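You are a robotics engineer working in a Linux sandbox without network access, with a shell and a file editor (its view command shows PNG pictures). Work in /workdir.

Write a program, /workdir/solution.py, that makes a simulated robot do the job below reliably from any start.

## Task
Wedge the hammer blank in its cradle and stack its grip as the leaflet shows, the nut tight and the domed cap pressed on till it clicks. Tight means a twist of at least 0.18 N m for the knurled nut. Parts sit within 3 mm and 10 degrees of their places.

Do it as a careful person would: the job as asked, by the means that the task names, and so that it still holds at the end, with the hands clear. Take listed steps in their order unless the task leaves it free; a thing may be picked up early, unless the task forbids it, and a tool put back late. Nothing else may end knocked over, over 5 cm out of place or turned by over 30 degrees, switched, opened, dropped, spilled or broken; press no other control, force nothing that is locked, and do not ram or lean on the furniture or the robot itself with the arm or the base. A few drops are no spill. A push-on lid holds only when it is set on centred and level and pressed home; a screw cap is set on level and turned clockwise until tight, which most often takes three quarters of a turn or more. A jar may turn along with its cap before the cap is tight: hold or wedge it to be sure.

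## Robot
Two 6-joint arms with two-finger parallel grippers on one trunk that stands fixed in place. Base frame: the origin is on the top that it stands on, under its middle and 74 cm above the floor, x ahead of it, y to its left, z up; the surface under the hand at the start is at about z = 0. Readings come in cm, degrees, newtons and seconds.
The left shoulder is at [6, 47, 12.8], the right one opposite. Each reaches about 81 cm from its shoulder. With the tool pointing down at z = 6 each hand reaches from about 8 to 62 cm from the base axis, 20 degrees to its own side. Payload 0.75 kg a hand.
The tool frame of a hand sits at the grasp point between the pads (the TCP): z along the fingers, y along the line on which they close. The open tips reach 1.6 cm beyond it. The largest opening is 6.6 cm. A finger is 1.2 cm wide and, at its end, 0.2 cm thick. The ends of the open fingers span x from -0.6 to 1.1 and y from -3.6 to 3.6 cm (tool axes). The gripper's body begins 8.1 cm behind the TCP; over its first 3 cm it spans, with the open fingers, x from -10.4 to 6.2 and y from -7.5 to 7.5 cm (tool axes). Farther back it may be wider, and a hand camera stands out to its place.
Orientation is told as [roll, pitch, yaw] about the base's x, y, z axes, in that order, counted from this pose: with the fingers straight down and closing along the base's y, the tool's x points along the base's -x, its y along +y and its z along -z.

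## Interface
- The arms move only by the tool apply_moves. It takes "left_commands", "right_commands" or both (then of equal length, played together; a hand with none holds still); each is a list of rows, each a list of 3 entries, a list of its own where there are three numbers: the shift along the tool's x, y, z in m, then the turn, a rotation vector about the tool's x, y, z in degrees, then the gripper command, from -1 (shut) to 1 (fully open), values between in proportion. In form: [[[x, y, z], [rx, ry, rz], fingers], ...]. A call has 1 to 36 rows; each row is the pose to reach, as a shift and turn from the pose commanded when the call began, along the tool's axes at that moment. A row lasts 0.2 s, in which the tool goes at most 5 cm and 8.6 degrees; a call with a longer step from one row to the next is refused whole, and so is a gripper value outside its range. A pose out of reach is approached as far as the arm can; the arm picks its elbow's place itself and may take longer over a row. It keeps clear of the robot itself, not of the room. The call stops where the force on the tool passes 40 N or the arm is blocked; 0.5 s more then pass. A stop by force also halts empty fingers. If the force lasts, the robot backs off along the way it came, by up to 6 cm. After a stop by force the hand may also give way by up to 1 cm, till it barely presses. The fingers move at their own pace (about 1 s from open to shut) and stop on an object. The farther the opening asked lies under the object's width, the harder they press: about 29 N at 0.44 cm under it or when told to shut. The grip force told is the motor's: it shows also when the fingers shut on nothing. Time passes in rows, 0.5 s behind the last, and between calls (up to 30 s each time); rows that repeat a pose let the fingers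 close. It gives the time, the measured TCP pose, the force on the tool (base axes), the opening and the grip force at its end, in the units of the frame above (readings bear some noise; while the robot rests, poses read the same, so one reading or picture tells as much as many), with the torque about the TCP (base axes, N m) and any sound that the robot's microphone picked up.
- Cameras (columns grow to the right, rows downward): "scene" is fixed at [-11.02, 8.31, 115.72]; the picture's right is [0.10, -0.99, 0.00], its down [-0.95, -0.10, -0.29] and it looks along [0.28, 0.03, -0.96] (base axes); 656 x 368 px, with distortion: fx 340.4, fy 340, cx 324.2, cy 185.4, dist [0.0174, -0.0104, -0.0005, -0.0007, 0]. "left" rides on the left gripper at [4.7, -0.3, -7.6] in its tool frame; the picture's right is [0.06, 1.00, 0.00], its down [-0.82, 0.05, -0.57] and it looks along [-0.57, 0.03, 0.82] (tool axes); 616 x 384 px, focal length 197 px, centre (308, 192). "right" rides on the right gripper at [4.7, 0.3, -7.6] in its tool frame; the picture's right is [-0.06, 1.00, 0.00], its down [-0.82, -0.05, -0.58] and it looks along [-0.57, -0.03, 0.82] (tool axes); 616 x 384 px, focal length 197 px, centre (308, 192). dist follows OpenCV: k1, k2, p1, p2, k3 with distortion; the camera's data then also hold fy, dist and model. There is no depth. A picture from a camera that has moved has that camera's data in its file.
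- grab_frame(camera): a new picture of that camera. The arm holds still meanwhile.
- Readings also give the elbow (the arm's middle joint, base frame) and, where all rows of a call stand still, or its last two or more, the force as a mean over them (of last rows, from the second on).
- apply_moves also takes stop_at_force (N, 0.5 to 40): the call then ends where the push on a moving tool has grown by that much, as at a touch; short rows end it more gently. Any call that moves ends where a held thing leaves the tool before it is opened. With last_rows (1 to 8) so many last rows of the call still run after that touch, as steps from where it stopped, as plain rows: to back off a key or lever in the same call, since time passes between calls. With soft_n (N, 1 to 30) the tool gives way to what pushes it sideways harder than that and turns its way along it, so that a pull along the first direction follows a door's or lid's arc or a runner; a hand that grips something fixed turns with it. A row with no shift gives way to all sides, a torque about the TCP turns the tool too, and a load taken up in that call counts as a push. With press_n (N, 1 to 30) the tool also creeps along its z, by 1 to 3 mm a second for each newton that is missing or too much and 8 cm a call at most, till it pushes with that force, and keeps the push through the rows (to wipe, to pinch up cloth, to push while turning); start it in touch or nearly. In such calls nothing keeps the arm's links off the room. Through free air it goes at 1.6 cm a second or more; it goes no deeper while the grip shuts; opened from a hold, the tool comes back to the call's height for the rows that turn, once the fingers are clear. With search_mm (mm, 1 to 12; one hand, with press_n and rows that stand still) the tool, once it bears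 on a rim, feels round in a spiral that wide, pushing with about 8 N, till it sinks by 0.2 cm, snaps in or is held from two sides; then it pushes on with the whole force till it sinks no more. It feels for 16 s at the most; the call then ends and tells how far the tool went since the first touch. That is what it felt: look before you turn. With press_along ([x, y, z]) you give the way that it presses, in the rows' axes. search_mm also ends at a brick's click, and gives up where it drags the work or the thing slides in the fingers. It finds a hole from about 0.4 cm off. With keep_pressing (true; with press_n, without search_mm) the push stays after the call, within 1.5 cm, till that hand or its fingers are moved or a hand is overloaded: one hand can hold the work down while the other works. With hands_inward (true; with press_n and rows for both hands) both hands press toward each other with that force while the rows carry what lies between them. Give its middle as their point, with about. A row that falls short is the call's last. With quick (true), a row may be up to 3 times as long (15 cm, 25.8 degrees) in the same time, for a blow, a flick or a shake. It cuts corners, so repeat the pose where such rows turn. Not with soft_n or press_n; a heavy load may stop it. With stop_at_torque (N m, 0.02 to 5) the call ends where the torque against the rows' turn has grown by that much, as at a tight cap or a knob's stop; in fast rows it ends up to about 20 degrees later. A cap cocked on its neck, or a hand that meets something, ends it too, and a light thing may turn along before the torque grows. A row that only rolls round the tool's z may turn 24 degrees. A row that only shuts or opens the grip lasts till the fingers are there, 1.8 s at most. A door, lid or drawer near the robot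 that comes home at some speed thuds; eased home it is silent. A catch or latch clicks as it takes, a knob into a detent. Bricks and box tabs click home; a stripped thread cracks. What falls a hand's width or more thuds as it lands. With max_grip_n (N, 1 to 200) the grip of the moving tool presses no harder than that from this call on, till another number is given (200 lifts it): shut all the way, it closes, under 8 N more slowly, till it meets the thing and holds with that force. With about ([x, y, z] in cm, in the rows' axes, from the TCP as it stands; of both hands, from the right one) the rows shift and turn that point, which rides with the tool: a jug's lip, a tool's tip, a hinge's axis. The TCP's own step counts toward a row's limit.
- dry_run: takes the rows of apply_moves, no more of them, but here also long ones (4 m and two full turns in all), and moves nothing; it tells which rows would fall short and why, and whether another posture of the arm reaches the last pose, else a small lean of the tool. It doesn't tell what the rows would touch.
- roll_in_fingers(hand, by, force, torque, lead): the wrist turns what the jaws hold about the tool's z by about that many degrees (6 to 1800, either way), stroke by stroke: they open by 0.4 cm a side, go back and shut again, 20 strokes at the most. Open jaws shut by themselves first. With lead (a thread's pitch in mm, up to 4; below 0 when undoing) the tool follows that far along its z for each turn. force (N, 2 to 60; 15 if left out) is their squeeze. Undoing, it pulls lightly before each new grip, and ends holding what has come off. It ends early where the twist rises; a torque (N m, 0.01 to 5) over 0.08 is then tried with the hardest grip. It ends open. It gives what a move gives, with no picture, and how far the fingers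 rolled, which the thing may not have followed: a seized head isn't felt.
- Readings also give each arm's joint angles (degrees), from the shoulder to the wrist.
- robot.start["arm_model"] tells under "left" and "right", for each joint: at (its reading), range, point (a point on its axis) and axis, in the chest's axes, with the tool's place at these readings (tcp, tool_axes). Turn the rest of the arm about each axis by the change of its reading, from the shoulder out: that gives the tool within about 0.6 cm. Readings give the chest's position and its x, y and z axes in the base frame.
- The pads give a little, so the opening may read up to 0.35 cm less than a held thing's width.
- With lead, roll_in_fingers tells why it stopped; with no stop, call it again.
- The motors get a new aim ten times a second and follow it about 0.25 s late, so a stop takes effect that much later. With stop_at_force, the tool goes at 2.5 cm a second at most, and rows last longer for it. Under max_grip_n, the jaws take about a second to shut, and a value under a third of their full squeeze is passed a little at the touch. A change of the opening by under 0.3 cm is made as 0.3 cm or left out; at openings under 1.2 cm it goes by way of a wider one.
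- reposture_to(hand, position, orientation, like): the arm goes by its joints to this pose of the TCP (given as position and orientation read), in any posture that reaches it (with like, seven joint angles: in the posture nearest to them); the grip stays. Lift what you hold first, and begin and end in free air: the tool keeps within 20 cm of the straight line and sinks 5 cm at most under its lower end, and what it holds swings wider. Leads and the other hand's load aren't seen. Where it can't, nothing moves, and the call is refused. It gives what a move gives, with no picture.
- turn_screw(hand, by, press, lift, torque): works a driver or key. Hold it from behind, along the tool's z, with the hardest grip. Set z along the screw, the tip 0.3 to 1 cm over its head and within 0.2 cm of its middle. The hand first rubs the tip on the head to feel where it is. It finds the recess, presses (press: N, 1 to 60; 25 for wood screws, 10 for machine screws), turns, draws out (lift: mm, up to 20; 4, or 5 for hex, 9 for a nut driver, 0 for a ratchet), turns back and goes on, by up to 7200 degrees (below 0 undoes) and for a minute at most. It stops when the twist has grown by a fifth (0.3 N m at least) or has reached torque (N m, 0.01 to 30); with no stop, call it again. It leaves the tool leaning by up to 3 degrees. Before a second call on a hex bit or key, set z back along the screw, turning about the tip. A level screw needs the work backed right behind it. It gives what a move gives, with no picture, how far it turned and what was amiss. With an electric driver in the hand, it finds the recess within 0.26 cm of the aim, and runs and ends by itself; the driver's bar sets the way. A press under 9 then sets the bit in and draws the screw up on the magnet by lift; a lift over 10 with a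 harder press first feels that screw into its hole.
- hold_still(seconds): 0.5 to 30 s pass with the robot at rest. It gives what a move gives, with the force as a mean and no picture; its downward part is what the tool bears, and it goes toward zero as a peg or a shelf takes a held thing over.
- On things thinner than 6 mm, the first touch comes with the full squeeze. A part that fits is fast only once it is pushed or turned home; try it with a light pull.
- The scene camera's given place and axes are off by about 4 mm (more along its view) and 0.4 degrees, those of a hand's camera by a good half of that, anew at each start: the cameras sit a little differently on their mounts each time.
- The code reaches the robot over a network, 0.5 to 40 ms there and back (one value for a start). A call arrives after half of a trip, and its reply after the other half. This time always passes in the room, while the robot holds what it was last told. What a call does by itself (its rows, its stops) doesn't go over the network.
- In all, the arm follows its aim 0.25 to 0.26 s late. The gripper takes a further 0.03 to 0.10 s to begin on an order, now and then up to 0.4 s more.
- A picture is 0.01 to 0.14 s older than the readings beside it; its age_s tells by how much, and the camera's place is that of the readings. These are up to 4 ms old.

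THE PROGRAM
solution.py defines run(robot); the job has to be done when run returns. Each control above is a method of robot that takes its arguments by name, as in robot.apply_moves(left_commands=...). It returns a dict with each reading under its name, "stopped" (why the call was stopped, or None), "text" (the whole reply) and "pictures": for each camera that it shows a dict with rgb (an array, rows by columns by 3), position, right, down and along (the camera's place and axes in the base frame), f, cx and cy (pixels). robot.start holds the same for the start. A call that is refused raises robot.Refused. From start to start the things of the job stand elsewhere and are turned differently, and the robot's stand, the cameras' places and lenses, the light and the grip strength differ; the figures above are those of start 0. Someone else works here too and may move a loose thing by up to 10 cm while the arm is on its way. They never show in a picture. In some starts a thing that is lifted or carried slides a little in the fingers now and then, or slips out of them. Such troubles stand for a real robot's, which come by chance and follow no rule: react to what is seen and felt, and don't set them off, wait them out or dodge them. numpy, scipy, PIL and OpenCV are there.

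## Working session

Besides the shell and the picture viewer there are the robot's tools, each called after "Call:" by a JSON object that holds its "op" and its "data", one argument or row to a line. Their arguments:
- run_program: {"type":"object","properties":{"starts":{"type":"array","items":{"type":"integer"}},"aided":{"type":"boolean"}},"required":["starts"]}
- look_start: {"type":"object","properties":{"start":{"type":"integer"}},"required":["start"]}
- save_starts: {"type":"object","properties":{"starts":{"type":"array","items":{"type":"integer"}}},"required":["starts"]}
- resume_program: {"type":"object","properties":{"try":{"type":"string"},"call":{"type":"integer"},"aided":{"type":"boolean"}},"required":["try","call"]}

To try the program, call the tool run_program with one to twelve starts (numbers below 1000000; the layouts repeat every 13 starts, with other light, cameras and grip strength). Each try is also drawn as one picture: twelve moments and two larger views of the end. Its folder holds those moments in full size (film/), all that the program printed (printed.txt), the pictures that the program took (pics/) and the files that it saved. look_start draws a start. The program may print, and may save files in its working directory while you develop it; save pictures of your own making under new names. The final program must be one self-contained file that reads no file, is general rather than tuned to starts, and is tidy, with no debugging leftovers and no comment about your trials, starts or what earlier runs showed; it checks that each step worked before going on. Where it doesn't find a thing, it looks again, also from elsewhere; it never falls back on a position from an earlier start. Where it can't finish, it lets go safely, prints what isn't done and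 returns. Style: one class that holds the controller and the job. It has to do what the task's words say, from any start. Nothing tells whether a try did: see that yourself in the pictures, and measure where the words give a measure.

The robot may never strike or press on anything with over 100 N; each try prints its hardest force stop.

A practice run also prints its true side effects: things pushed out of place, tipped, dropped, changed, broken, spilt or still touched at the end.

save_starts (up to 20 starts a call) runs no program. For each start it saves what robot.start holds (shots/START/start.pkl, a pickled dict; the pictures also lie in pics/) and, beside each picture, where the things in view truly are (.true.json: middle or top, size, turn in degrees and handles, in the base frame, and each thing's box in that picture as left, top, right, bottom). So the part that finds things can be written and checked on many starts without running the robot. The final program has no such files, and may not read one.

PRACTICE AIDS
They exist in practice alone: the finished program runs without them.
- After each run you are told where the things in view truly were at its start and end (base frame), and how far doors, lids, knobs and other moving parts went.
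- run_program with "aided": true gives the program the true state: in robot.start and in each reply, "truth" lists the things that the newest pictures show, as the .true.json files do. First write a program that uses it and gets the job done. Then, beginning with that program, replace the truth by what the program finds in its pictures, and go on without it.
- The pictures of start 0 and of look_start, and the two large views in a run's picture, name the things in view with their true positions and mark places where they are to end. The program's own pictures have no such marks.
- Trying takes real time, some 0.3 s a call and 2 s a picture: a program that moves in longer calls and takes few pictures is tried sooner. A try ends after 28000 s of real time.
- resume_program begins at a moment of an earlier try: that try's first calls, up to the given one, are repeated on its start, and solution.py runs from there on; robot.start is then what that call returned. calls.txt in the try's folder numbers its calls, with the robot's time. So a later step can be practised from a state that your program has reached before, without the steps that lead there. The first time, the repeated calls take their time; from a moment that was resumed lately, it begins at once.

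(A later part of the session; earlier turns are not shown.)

Call:
{"op": "run_program", "data": {
  "starts": [191,192,193,194,195,196,197,198,199,200]
}}

```text
start 191: the program ran to its end; ended at 934 s after 516 calls; force stops 0; side effects: none; picture: runs/070_start191/film.png
truly, at the start (base frame, cm): forged hammer blank middle [32.4, 31.1, 9.4], turned -71.0 degrees; oak wedge middle [32.6, -6.5, 2.3], turned -105.0 degrees; brass guard middle [13.1, -33.0, 0.4], turned -135.0 degrees; horn spacer middle [1.3, 18.5, 0.5], turned -102.0 degrees; fiber spacer middle [28.2, -13.4, 0.4], turned -82.0 degrees; leather washer middle [23.0, 40.6, 0.6], turned -121.0 degrees; leather washer middle [16.9, -4.8, 0.6], turned -72.0 degrees; bone ring middle [5.3, 33.2, 0.6], turned -53.0 degrees; leather washer middle [3.3, -22.3, 0.6], turned -111.0 degrees; leather washer middle [13.5, 21.5, 0.6], turned -129.0 degrees; fiber spacer middle [18.0, 46.9, 0.4], turned -96.0 degrees; horn spacer middle [0.1, -9.1, 0.5], turned -51.0 degrees; steel pommel middle [24.2, 24.8, 0.5], turned -70.0 degrees; knurled nut middle [10.7, -4.7, 0.6], turned -104.0 degrees; domed cap middle [20.9, -13.9, 0.8], turned -111.0 degrees; mug middle [49.0, -39.5, 4.8], turned -99.0 degrees
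truly, at the end (base frame, cm): forged hammer blank middle [18.0, 8.0, 10.2], turned -90.0 degrees; oak wedge middle [20.1, 8.0, 3.1], turned 89.0 degrees; brass guard middle [18.0, 8.0, 6.7], turned 89.0 degrees; leather washer middle [18.0, 8.0, 12.8], turned -90.0 degrees; leather washer middle [18.0, 8.0, 9.4], turned -91.0 degrees; bone ring middle [18.0, 8.0, 11.7], turned 89.0 degrees; leather washer middle [18.0, 8.0, 13.9], turned 90.0 degrees; steel pommel middle [17.9, 8.0, 16.8], turned -91.0 degrees; knurled nut middle [18.0, 8.0, 17.8], turned -162.0 degrees; domed cap middle [18.0, 8.0, 19.5], turned -65.0 degrees; mug middle [49.0, -39.5, 4.8], turned -99.0 degrees; leaflet middle [51.6, 19.7, 13.3], turned -91.0 degrees; grip chart middle [50.9, -14.5, 13.3], turned -87.0 degrees; masking tape middle [49.0, 55.5, 1.3], turned -81.0 degrees
The hammer is done.

start 192: the program ran to its end; ended at 1110 s after 618 calls; force stops 0; side effects: none; picture: runs/070_start192/film.png
truly, at the start (base frame, cm): forged hammer blank middle [24.4, 27.1, 9.4], turned -100.0 degrees; oak wedge middle [21.5, -14.3, 2.3], turned -120.0 degrees; brass guard middle [-0.9, -35.3, 0.4], turned -134.0 degrees; horn spacer middle [12.1, 10.1, 0.5], turned -104.0 degrees; fiber spacer middle [25.8, -21.8, 0.4], turned -63.0 degrees; leather washer middle [15.6, 30.6, 0.6], turned -119.0 degrees; leather washer middle [1.7, -15.6, 0.6], turned -71.0 degrees; bone ring middle [-2.4, 13.8, 0.6], turned -104.0 degrees; leather washer middle [21.4, -37.6, 0.6], turned -94.0 degrees; leather washer middle [19.0, 11.1, 0.6], turned -97.0 degrees; fiber spacer middle [8.7, 20.3, 0.4], turned -51.0 degrees; horn spacer middle [8.5, -26.9, 0.5], turned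 -88.0 degrees; steel pommel middle [17.3, 23.6, 0.5], turned -82.0 degrees; knurled nut middle [19.8, -23.9, 0.6], turned -86.0 degrees; domed cap middle [25.8, -27.0, 0.8], turned -61.0 degrees; mug middle [49.0, -49.5, 4.8], turned -99.0 degrees
truly, at the end (base frame, cm): forged hammer blank middle [18.1, -2.0, 10.2], turned -90.0 degrees; oak wedge middle [20.1, -2.0, 3.1], turned 89.0 degrees; brass guard middle [18.1, -2.0, 6.7], turned 89.0 degrees; horn spacer middle [18.0, -2.0, 7.6], turned -91.0 degrees; fiber spacer middle [18.0, -2.0, 8.5], turned 89.0 degrees; leather washer middle [18.1, -2.0, 12.8], turned 89.0 degrees; leather washer middle [18.1, -2.0, 10.5], turned -89.0 degrees; bone ring middle [18.1, -2.0, 11.7], turned -89.0 degrees; leather washer middle [18.1, -2.0, 13.9], turned 89.0 degrees; leather washer middle [18.1, -2.0, 9.4], turned -89.0 degrees; fiber spacer middle [18.1, -2.0, 14.9], turned -91.0 degrees; horn spacer middle [18.1, -2.0, 15.8], turned 89.0 degrees; steel pommel middle [18.1, -2.0, 16.8], turned -91.0 degrees; knurled nut middle [18.1, -2.0, 17.8], turned -147.0 degrees; domed cap middle [18.1, -2.0, 19.5], turned -4.0 degrees; grip chart middle [39.6, -21.7, 13.3], turned -93.0 degrees
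Setback: the cap is not in the fingers.
The hammer is done.

start 193: the program ran to its end; ended at 1127 s after 588 calls; force stops 0; side effects: none; picture: runs/070_start193/film.png
truly, at the start (base frame, cm): forged hammer blank middle [33.3, 28.1, 9.4], turned -118.0 degrees; oak wedge middle [28.8, -3.5, 2.3], turned -109.0 degrees; horn spacer middle [6.1, 9.1, 0.5], turned -110.0 degrees; fiber spacer middle [27.0, -13.9, 0.4], turned -91.0 degrees; leather washer middle [25.9, 24.7, 0.6], turned -70.0 degrees; leather washer middle [13.1, -14.9, 0.6], turned -95.0 degrees; bone ring middle [-3.1, 21.5, 0.6], turned -69.0 degrees; leather washer middle [24.1, -22.6, 0.6], turned -69.0 degrees; leather washer middle [22.7, 13.6, 0.6], turned -133.0 degrees; fiber spacer middle [3.2, 34.7, 0.4], turned -91.0 degrees; horn spacer middle [8.0, -23.6, 0.5], turned -69.0 degrees; steel pommel middle [22.0, 32.4, 0.5], turned -92.0 degrees; knurled nut middle [20.1, -12.6, 0.6], turned -92.0 degrees; domed cap middle [25.5, -28.9, 0.8], turned -59.0 degrees; mug middle [49.0, -44.5, 4.8], turned -99.0 degrees; masking tape middle [49.0, 50.5, 1.3], turned -81.0 degrees
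truly, at the end (base frame, cm): forged hammer blank middle [18.0, 3.0, 10.2], turned -90.0 degrees; oak wedge middle [20.1, 3.0, 3.1], turned -90.0 degrees; brass guard middle [18.0, 3.0, 6.7], turned -90.0 degrees; horn spacer middle [18.0, 3.0, 7.6], turned -94.0 degrees; fiber spacer middle [18.0, 3.0, 8.5], turned -89.0 degrees; leather washer middle [18.0, 3.0, 12.8], turned -92.0 degrees; leather washer middle [18.0, 3.0, 10.5], turned -91.0 degrees; bone ring middle [18.0, 3.0, 11.7], turned -91.0 degrees; leather washer middle [18.0, 3.0, 13.9], turned -91.0 degrees; leather washer middle [18.0, 3.0, 9.4], turned -91.0 degrees; fiber spacer middle [18.0, 3.0, 14.9], turned 90.0 degrees; horn spacer middle [18.0, 2.9, 15.8], turned 90.0 degrees; steel pommel middle [18.0, 2.9, 16.8], turned -91.0 degrees; knurled nut middle [18.0, 3.0, 17.9], turned -164.0 degrees; domed cap middle [18.0, 3.0, 19.5], turned -48.0 degrees; mug middle [49.0, -44.5, 4.8], turned -99.0 degrees
Setback: the left arm was stopped in row 11 (left hand): the held thing left the tool; the commanded pose is now the measured one.
Setback: the left arm was stopped in row 8 (left hand): the held thing left the tool; the commanded pose is now the measured one.
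The hammer is done.

start 194: the program ran to its end; ended at 1046 s after 556 calls; force stops 0; side effects: none; picture: runs/070_start194/film.png
truly, at the start (base frame, cm): forged hammer blank middle [33.3, 21.7, 9.4], turned -76.0 degrees; oak wedge middle [31.3, -11.1, 2.3], turned -57.0 degrees; brass guard middle [-0.1, -27.8, 0.4], turned -155.0 degrees; horn spacer middle [9.0, 7.8, 0.5], turned -47.0 degrees; fiber spacer middle [15.8, -18.8, 0.4], turned -95.0 degrees; leather washer middle [8.4, 25.0, 0.6], turned -111.0 degrees; leather washer middle [8.7, -18.2, 0.6], turned -88.0 degrees; bone ring middle [-0.2, 25.5, 0.6], turned -69.0 degrees; leather washer middle [8.0, -28.9, 0.6], turned -120.0 degrees; leather washer middle [2.4, 11.6, 0.6], turned -84.0 degrees; fiber spacer middle [19.9, 28.7, 0.4], turned -92.0 degrees; horn spacer middle [9.7, -34.6, 0.5], turned -103.0 degrees; steel pommel middle [14.9, 26.7, 0.5], turned -80.0 degrees; knurled nut middle [21.9, -13.5, 0.6], turned -108.0 degrees; domed cap middle [22.0, -25.5, 0.8], turned -120.0 degrees; mug middle [49.0, -49.5, 4.8], turned -99.0 degrees
truly, at the end (base frame, cm): forged hammer blank middle [18.0, -2.0, 10.2], turned -90.0 degrees; oak wedge middle [20.1, -1.9, 3.1], turned 90.0 degrees; brass guard middle [18.0, -2.0, 6.7], turned 92.0 degrees; horn spacer middle [18.0, -2.0, 7.6], turned -86.0 degrees; fiber spacer middle [18.0, -2.1, 8.5], turned -91.0 degrees; leather washer middle [18.0, -2.0, 12.8], turned 89.0 degrees; leather washer middle [18.0, -2.1, 9.4], turned -91.0 degrees; bone ring middle [18.0, -2.0, 11.7], turned 89.0 degrees; leather washer middle [18.0, -2.1, 13.9], turned 89.0 degrees; leather washer middle [18.0, -2.1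, 10.5], turned -91.0 degrees; fiber spacer middle [18.0, -2.0, 14.9], turned 90.0 degrees; steel pommel middle [18.0, -2.1, 16.8], turned 90.0 degrees; knurled nut middle [18.0, -2.0, 17.8], turned -174.0 degrees; domed cap middle [18.0, -2.0, 19.5], turned -97.0 degrees; grip chart middle [41.4, -28.9, 13.3], turned -102.0 degrees; mug middle [49.0, -49.5, 4.8], turned -99.0 degrees
Setback: the leather is not where it was.
The hammer is done.

start 195: the program ran to its end; ended at 979 s after 523 calls; force stops 0; side effects: none; picture: runs/070_start195/film.png
truly, at the start (base frame, cm): forged hammer blank middle [32.8, 23.6, 9.4], turned -85.0 degrees; oak wedge middle [27.5, 0.5, 2.3], turned -88.0 degrees; brass guard middle [1.3, -15.9, 0.4], turned -136.0 degrees; horn spacer middle [1.9, 18.5, 0.5], turned -65.0 degrees; fiber spacer middle [21.9, -11.4, 0.4], turned -127.0 degrees; leather washer middle [22.6, 41.6, 0.6], turned -90.0 degrees; leather washer middle [10.6, -0.8, 0.6], turned -78.0 degrees; bone ring middle [-0.7, 26.7, 0.6], turned -66.0 degrees; leather washer middle [16.4, -25.2, 0.6], turned -62.0 degrees; leather washer middle [11.1, 22.4, 0.6], turned -142.0 degrees; fiber spacer middle [19.0, 36.3, 0.4], turned -75.0 degrees; horn spacer middle [0.9, -10.0, 0.5], turned -97.0 degrees; steel pommel middle [25.0, 26.4, 0.5], turned -134.0 degrees; knurled nut middle [22.7, -2.9, 0.6], turned -61.0 degrees; mug middle [49.0, -39.5, 4.8], turned -99.0 degrees; grip chart middle [40.1, -17.6, 13.3], turned -105.0 degrees
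truly, at the end (base frame, cm): forged hammer blank middle [18.0, 8.0, 10.2], turned -91.0 degrees; oak wedge middle [20.1, 7.9, 3.1], turned -90.0 degrees; brass guard middle [18.0, 7.9, 6.7], turned -91.0 degrees; leather washer middle [18.0, 8.0, 13.9], turned 89.0 degrees; leather washer middle [18.0, 8.0, 9.4], turned -89.0 degrees; bone ring middle [18.0, 8.0, 11.7], turned 89.0 degrees; leather washer middle [18.0, 8.0, 12.8], turned 89.0 degrees; steel pommel middle [18.0, 8.0, 16.7], turned -91.0 degrees; knurled nut middle [18.0, 8.0, 17.8], turned -155.0 degrees; domed cap middle [18.0, 8.0, 19.5], turned -4.0 degrees; grip chart middle [40.1, -17.6, 13.3], turned -105.0 degrees; leaflet middle [47.3, 19.3, 13.3], turned -92.0 degrees; mug middle [49.0, -39.5, 4.8], turned -99.0 degrees; masking tape middle [49.0, 55.5, 1.3], turned -81.0 degrees
The hammer is done.

start 196: the program ran to its end; ended at 974 s after 542 calls; force stops 0; side effects: none; picture: runs/070_start196/film.png
truly, at the start (base frame, cm): forged hammer blank middle [34.4, 19.9, 9.4], turned -107.0 degrees; oak wedge middle [19.0, -22.1, 2.3], turned -70.0 degrees; brass guard middle [2.0, -26.2, 0.4], turned -84.0 degrees; horn spacer middle [12.4, 10.2, 0.5], turned -86.0 degrees; fiber spacer middle [27.5, -25.6, 0.4], turned -128.0 degrees; leather washer middle [28.9, 24.5, 0.6], turned -84.0 degrees; leather washer middle [7.4, -21.9, 0.6], turned -70.0 degrees; bone ring middle [1.0, 26.6, 0.6], turned -62.0 degrees; leather washer middle [24.5, -35.7, 0.6], turned -76.0 degrees; leather washer middle [4.8, 10.4, 0.6], turned -107.0 degrees; fiber spacer middle [16.4, 32.6, 0.4], turned -93.0 degrees; horn spacer middle [7.0, -27.9, 0.5], turned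 -77.0 degrees; steel pommel middle [22.5, 28.7, 0.5], turned -65.0 degrees; knurled nut middle [13.2, -21.8, 0.6], turned -116.0 degrees; domed cap middle [29.3, -21.0, 0.8], turned -110.0 degrees; leaflet middle [49.4, 7.7, 13.3], turned -89.0 degrees
truly, at the end (base frame, cm): forged hammer blank middle [18.1, -2.0, 10.2], turned -90.0 degrees; oak wedge middle [20.1, -2.0, 3.1], turned 89.0 degrees; brass guard middle [18.1, -2.0, 6.7], turned 89.0 degrees; horn spacer middle [18.1, -2.0, 7.6], turned -91.0 degrees; fiber spacer middle [18.1, -2.0, 8.5], turned -91.0 degrees; leather washer middle [18.0, -2.0, 12.8], turned -90.0 degrees; leather washer middle [18.0, -2.0, 10.5], turned -90.0 degrees; bone ring middle [18.1, -2.0, 11.7], turned -91.0 degrees; leather washer middle [18.1, -2.0, 13.9], turned 89.0 degrees; leather washer middle [18.0, -2.0, 9.4], turned -92.0 degrees; fiber spacer middle [18.0, -2.0, 14.9], turned 90.0 degrees; horn spacer middle [18.0, -2.0, 15.8], turned 91.0 degrees; steel pommel middle [18.0, -2.0, 16.8], turned -90.0 degrees; knurled nut middle [18.1, -2.0, 17.8], turned 162.0 degrees; domed cap middle [18.1, -2.0, 19.5], turned -72.0 degrees; grip chart middle [43.3, -29.2, 13.3], turned -81.0 degrees
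The hammer is done.

start 197: the program ran to its end; ended at 1108 s after 561 calls; force stops 0; side effects: none; picture: runs/070_start197/film.png
truly, at the start (base frame, cm): forged hammer blank middle [25.9, 16.5, 9.4], turned -80.0 degrees; oak wedge middle [33.9, -8.0, 2.3], turned -89.0 degrees; brass guard middle [8.8, -33.3, 0.4], turned -145.0 degrees; horn spacer middle [0.2, 10.4, 0.5], turned -102.0 degrees; fiber spacer middle [20.0, -19.2, 0.4], turned -107.0 degrees; leather washer middle [26.2, 30.7, 0.6], turned -67.0 degrees; leather washer middle [2.6, -17.8, 0.6], turned -37.0 degrees; bone ring middle [10.1, 30.4, 0.6], turned -87.0 degrees; leather washer middle [8.8, -20.0, 0.6], turned -69.0 degrees; leather washer middle [17.4, 19.6, 0.6], turned -81.0 degrees; fiber spacer middle [20.1, 28.8, 0.4], turned -70.0 degrees; horn spacer middle [21.3, -25.5, 0.5], turned -44.0 degrees; steel pommel middle [2.0, 28.8, 0.5], turned -100.0 degrees; knurled nut middle [11.6, -9.1, 0.6], turned -59.0 degrees; mug middle [49.0, -44.5, 4.8], turned -99.0 degrees; grip chart middle [40.6, -23.3, 13.3], turned -100.0 degrees
truly, at the end (base frame, cm): forged hammer blank middle [18.0, 3.0, 10.2], turned -91.0 degrees; oak wedge middle [20.1, 3.0, 3.1], turned 89.0 degrees; brass guard middle [18.0, 3.0, 6.7], turned 89.0 degrees; horn spacer middle [18.0, 3.0, 7.6], turned -91.0 degrees; fiber spacer middle [18.0, 3.0, 8.5], turned -91.0 degrees; leather washer middle [18.0, 3.0, 12.8], turned -92.0 degrees; leather washer middle [18.0, 3.0, 13.9], turned 88.0 degrees; bone ring middle [18.0, 3.0, 11.7], turned 88.0 degrees; leather washer middle [18.0, 3.0, 9.4], turned -92.0 degrees; steel pommel middle [18.0, 3.0, 16.7], turned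 88.0 degrees; knurled nut middle [18.0, 3.0, 17.8], turned -154.0 degrees; domed cap middle [18.0, 3.0, 19.5], turned -83.0 degrees; grip chart middle [40.6, -23.3, 13.3], turned -100.0 degrees; leaflet middle [45.2, 18.5, 13.3], turned -88.0 degrees; mug middle [49.0, -44.5, 4.8], turned -99.0 degrees; masking tape middle [49.0, 50.5, 1.3], turned -81.0 degrees
Setback: the guard is not in the fingers.
Setback: the leather is not where it was.
The hammer is done.

start 198: the program ran to its end; ended at 1166 s after 622 calls; force stops 0; side effects: none; picture: runs/070_start198/film.png
truly, at the start (base frame, cm): forged hammer blank middle [23.1, 23.9, 9.4], turned -91.0 degrees; oak wedge middle [34.0, -8.3, 2.3], turned -127.0 degrees; brass guard middle [-3.1, -29.1, 0.4], turned -116.0 degrees; horn spacer middle [3.3, 11.4, 0.5], turned -57.0 degrees; fiber spacer middle [7.0, -22.2, 0.4], turned -58.0 degrees; leather washer middle [6.6, 21.1, 0.6], turned -86.0 degrees; leather washer middle [9.4, -9.1, 0.6], turned -44.0 degrees; bone ring middle [-1.2, 23.8, 0.6], turned -72.0 degrees; leather washer middle [7.8, -34.2, 0.6], turned -71.0 degrees; leather washer middle [12.3, 17.0, 0.6], turned -95.0 degrees; fiber spacer middle [5.6, 34.4, 0.4], turned -52.0 degrees; horn spacer middle [1.4, -17.0, 0.5], turned -116.0 degrees; steel pommel middle [28.9, 15.6, 0.5], turned -87.0 degrees; knurled nut middle [17.9, -22.4, 0.6], turned -108.0 degrees; domed cap middle [21.5, -28.6, 0.8], turned -107.0 degrees; leaflet middle [49.6, 11.1, 13.3], turned -90.0 degrees
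truly, at the end (base frame, cm): forged hammer blank middle [18.0, -2.0, 10.2], turned -91.0 degrees; oak wedge middle [20.1, -2.0, 3.1], turned 90.0 degrees; brass guard middle [18.0, -2.0, 6.7], turned -89.0 degrees; horn spacer middle [18.0, -2.0, 7.6], turned -94.0 degrees; fiber spacer middle [18.0, -2.0, 8.5], turned -92.0 degrees; leather washer middle [18.0, -2.0, 12.8], turned -92.0 degrees; leather washer middle [18.0, -2.0, 9.4], turned -91.0 degrees; bone ring middle [18.0, -2.0, 11.7], turned 90.0 degrees; leather washer middle [18.0, -2.0, 13.9], turned 88.0 degrees; leather washer middle [18.0, -2.0, 10.5], turned -91.0 degrees; fiber spacer middle [18.0, -2.0, 14.9], turned 86.0 degrees; steel pommel middle [18.0, -2.0, 16.8], turned -92.0 degrees; knurled nut middle [18.0, -2.0, 17.8], turned -166.0 degrees; domed cap middle [18.0, -2.0, 19.5], turned -93.0 degrees; grip chart middle [41.0, -25.7, 13.3], turned -65.0 degrees; mug middle [49.0, -49.5, 4.8], turned -99.0 degrees
Setback: the guard is not where it was.
The hammer is done.

start 199: the program ran to its end; ended at 1029 s after 537 calls; force stops 0; side effects: none; picture: runs/070_start199/film.png
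truly, at the start (base frame, cm): forged hammer blank middle [27.2, 24.1, 9.4], turned -89.0 degrees; oak wedge middle [28.5, -13.6, 2.3], turned -110.0 degrees; brass guard middle [7.3, -32.8, 0.4], turned -115.0 degrees; horn spacer middle [11.7, 9.7, 0.5], turned -113.0 degrees; fiber spacer middle [20.7, -22.4, 0.4], turned -110.0 degrees; leather washer middle [26.8, 40.1, 0.6], turned -124.0 degrees; leather washer middle [5.9, -19.9, 0.6], turned -70.0 degrees; bone ring middle [7.1, 29.0, 0.6], turned -79.0 degrees; leather washer middle [13.8, -33.1, 0.6], turned -60.0 degrees; leather washer middle [5.2, 8.9, 0.6], turned -134.0 degrees; fiber spacer middle [11.8, 29.6, 0.4], turned -92.0 degrees; horn spacer middle [17.8, -15.5, 0.5], turned -94.0 degrees; steel pommel middle [17.6, 28.2, 0.5], turned -94.0 degrees; knurled nut middle [3.1, -14.6, 0.6], turned -92.0 degrees; domed cap middle [19.9, -27.2, 0.8], turned -65.0 degrees; mug middle [49.0, -44.5, 4.8], turned -99.0 degrees
truly, at the end (base frame, cm): forged hammer blank middle [18.1, 3.0, 10.2], turned -90.0 degrees; oak wedge middle [20.2, 3.1, 3.1], turned 90.0 degrees; brass guard middle [18.0, 3.0, 6.7], turned 90.0 degrees; horn spacer middle [18.1, 3.0, 7.6], turned -90.0 degrees; fiber spacer middle [18.1, 3.0, 8.5], turned -90.0 degrees; leather washer middle [18.1, 3.0, 13.9], turned -90.0 degrees; leather washer middle [18.1, 3.0, 10.5], turned -90.0 degrees; bone ring middle [18.1, 3.0, 11.7], turned 90.0 degrees; leather washer middle [18.1, 3.0, 12.8], turned 90.0 degrees; leather washer middle [18.1, 3.0, 9.4], turned -90.0 degrees; fiber spacer middle [18.1, 3.0, 14.9], turned 89.0 degrees; steel pommel middle [18.0, 3.0, 16.8], turned 89.0 degrees; knurled nut middle [18.1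, 3.0, 17.8], turned -144.0 degrees; domed cap middle [18.1, 3.0, 19.5], turned -114.0 degrees; leaflet middle [45.1, 19.3, 13.3], turned -90.0 degrees; mug middle [49.0, -44.5, 4.8], turned -99.0 degrees
Setback: the leather is not where it was.
The hammer is done.

start 200: the program ran to its end; ended at 977 s after 516 calls; force stops 0; side effects: none; picture: runs/070_start200/film.png
truly, at the start (base frame, cm): forged hammer blank middle [31.3, 12.5, 9.4], turned -74.0 degrees; oak wedge middle [14.0, -12.5, 2.3], turned -121.0 degrees; brass guard middle [2.7, -29.9, 0.4], turned -109.0 degrees; horn spacer middle [8.7, 22.1, 0.5], turned -66.0 degrees; fiber spacer middle [10.0, -22.9, 0.4], turned -122.0 degrees; leather washer middle [22.0, 19.9, 0.6], turned -143.0 degrees; leather washer middle [5.3, -10.6, 0.6], turned -63.0 degrees; bone ring middle [1.6, 13.5, 0.6], turned -96.0 degrees; leather washer middle [10.1, -32.8, 0.6], turned -95.0 degrees; leather washer middle [8.6, 4.8, 0.6], turned -87.0 degrees; fiber spacer middle [7.1, 30.1, 0.4], turned -104.0 degrees; horn spacer middle [21.3, -33.1, 0.5], turned -91.0 degrees; steel pommel middle [16.1, 25.7, 0.5], turned -82.0 degrees; knurled nut middle [19.2, -16.3, 0.6], turned -95.0 degrees; mug middle [49.0, -49.5, 4.8], turned -99.0 degrees; grip chart middle [39.4, -27.5, 13.3], turned -108.0 degrees
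truly, at the end (base frame, cm): forged hammer blank middle [18.0, -2.0, 10.2], turned -91.0 degrees; oak wedge middle [20.1, -2.0, 3.1], turned -90.0 degrees; brass guard middle [18.0, -2.1, 6.7], turned 89.0 degrees; horn spacer middle [18.0, -2.0, 7.6], turned -88.0 degrees; fiber spacer middle [18.0, -2.0, 8.5], turned -91.0 degrees; leather washer middle [18.0, -2.0, 10.5], turned -92.0 degrees; bone ring middle [18.0, -2.0, 11.7], turned -92.0 degrees; leather washer middle [18.0, -2.0, 9.4], turned -92.0 degrees; steel pommel middle [18.0, -2.0, 16.8], turned 89.0 degrees; knurled nut middle [18.0, -2.0, 17.8], turned -157.0 degrees; domed cap middle [18.0, -2.0, 19.5], turned -114.0 degrees; grip chart middle [39.4, -27.5, 13.3], turned -108.0 degrees; mug middle [49.0, -49.5, 4.8], turned -99.0 degrees; masking tape middle [49.0, 45.5, 1.3], turned -81.0 degrees; leaflet middle [48.3, 9.1, 13.3], turned -99.0 degrees
Setback: the horn is not where it was.
The hammer is done.
```

```bash
cd /workdir && cmp solution.py tmp/final_070.py && echo same && python -c "import ast;ast.parse(open('solution.py').read());print('parses')" && wc -l solution.py && grep -nE "truth|open\(|pickle|np\.load|imread|imwrite" solution.py | head
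```

```text
same
parses
2035 solution.py
```

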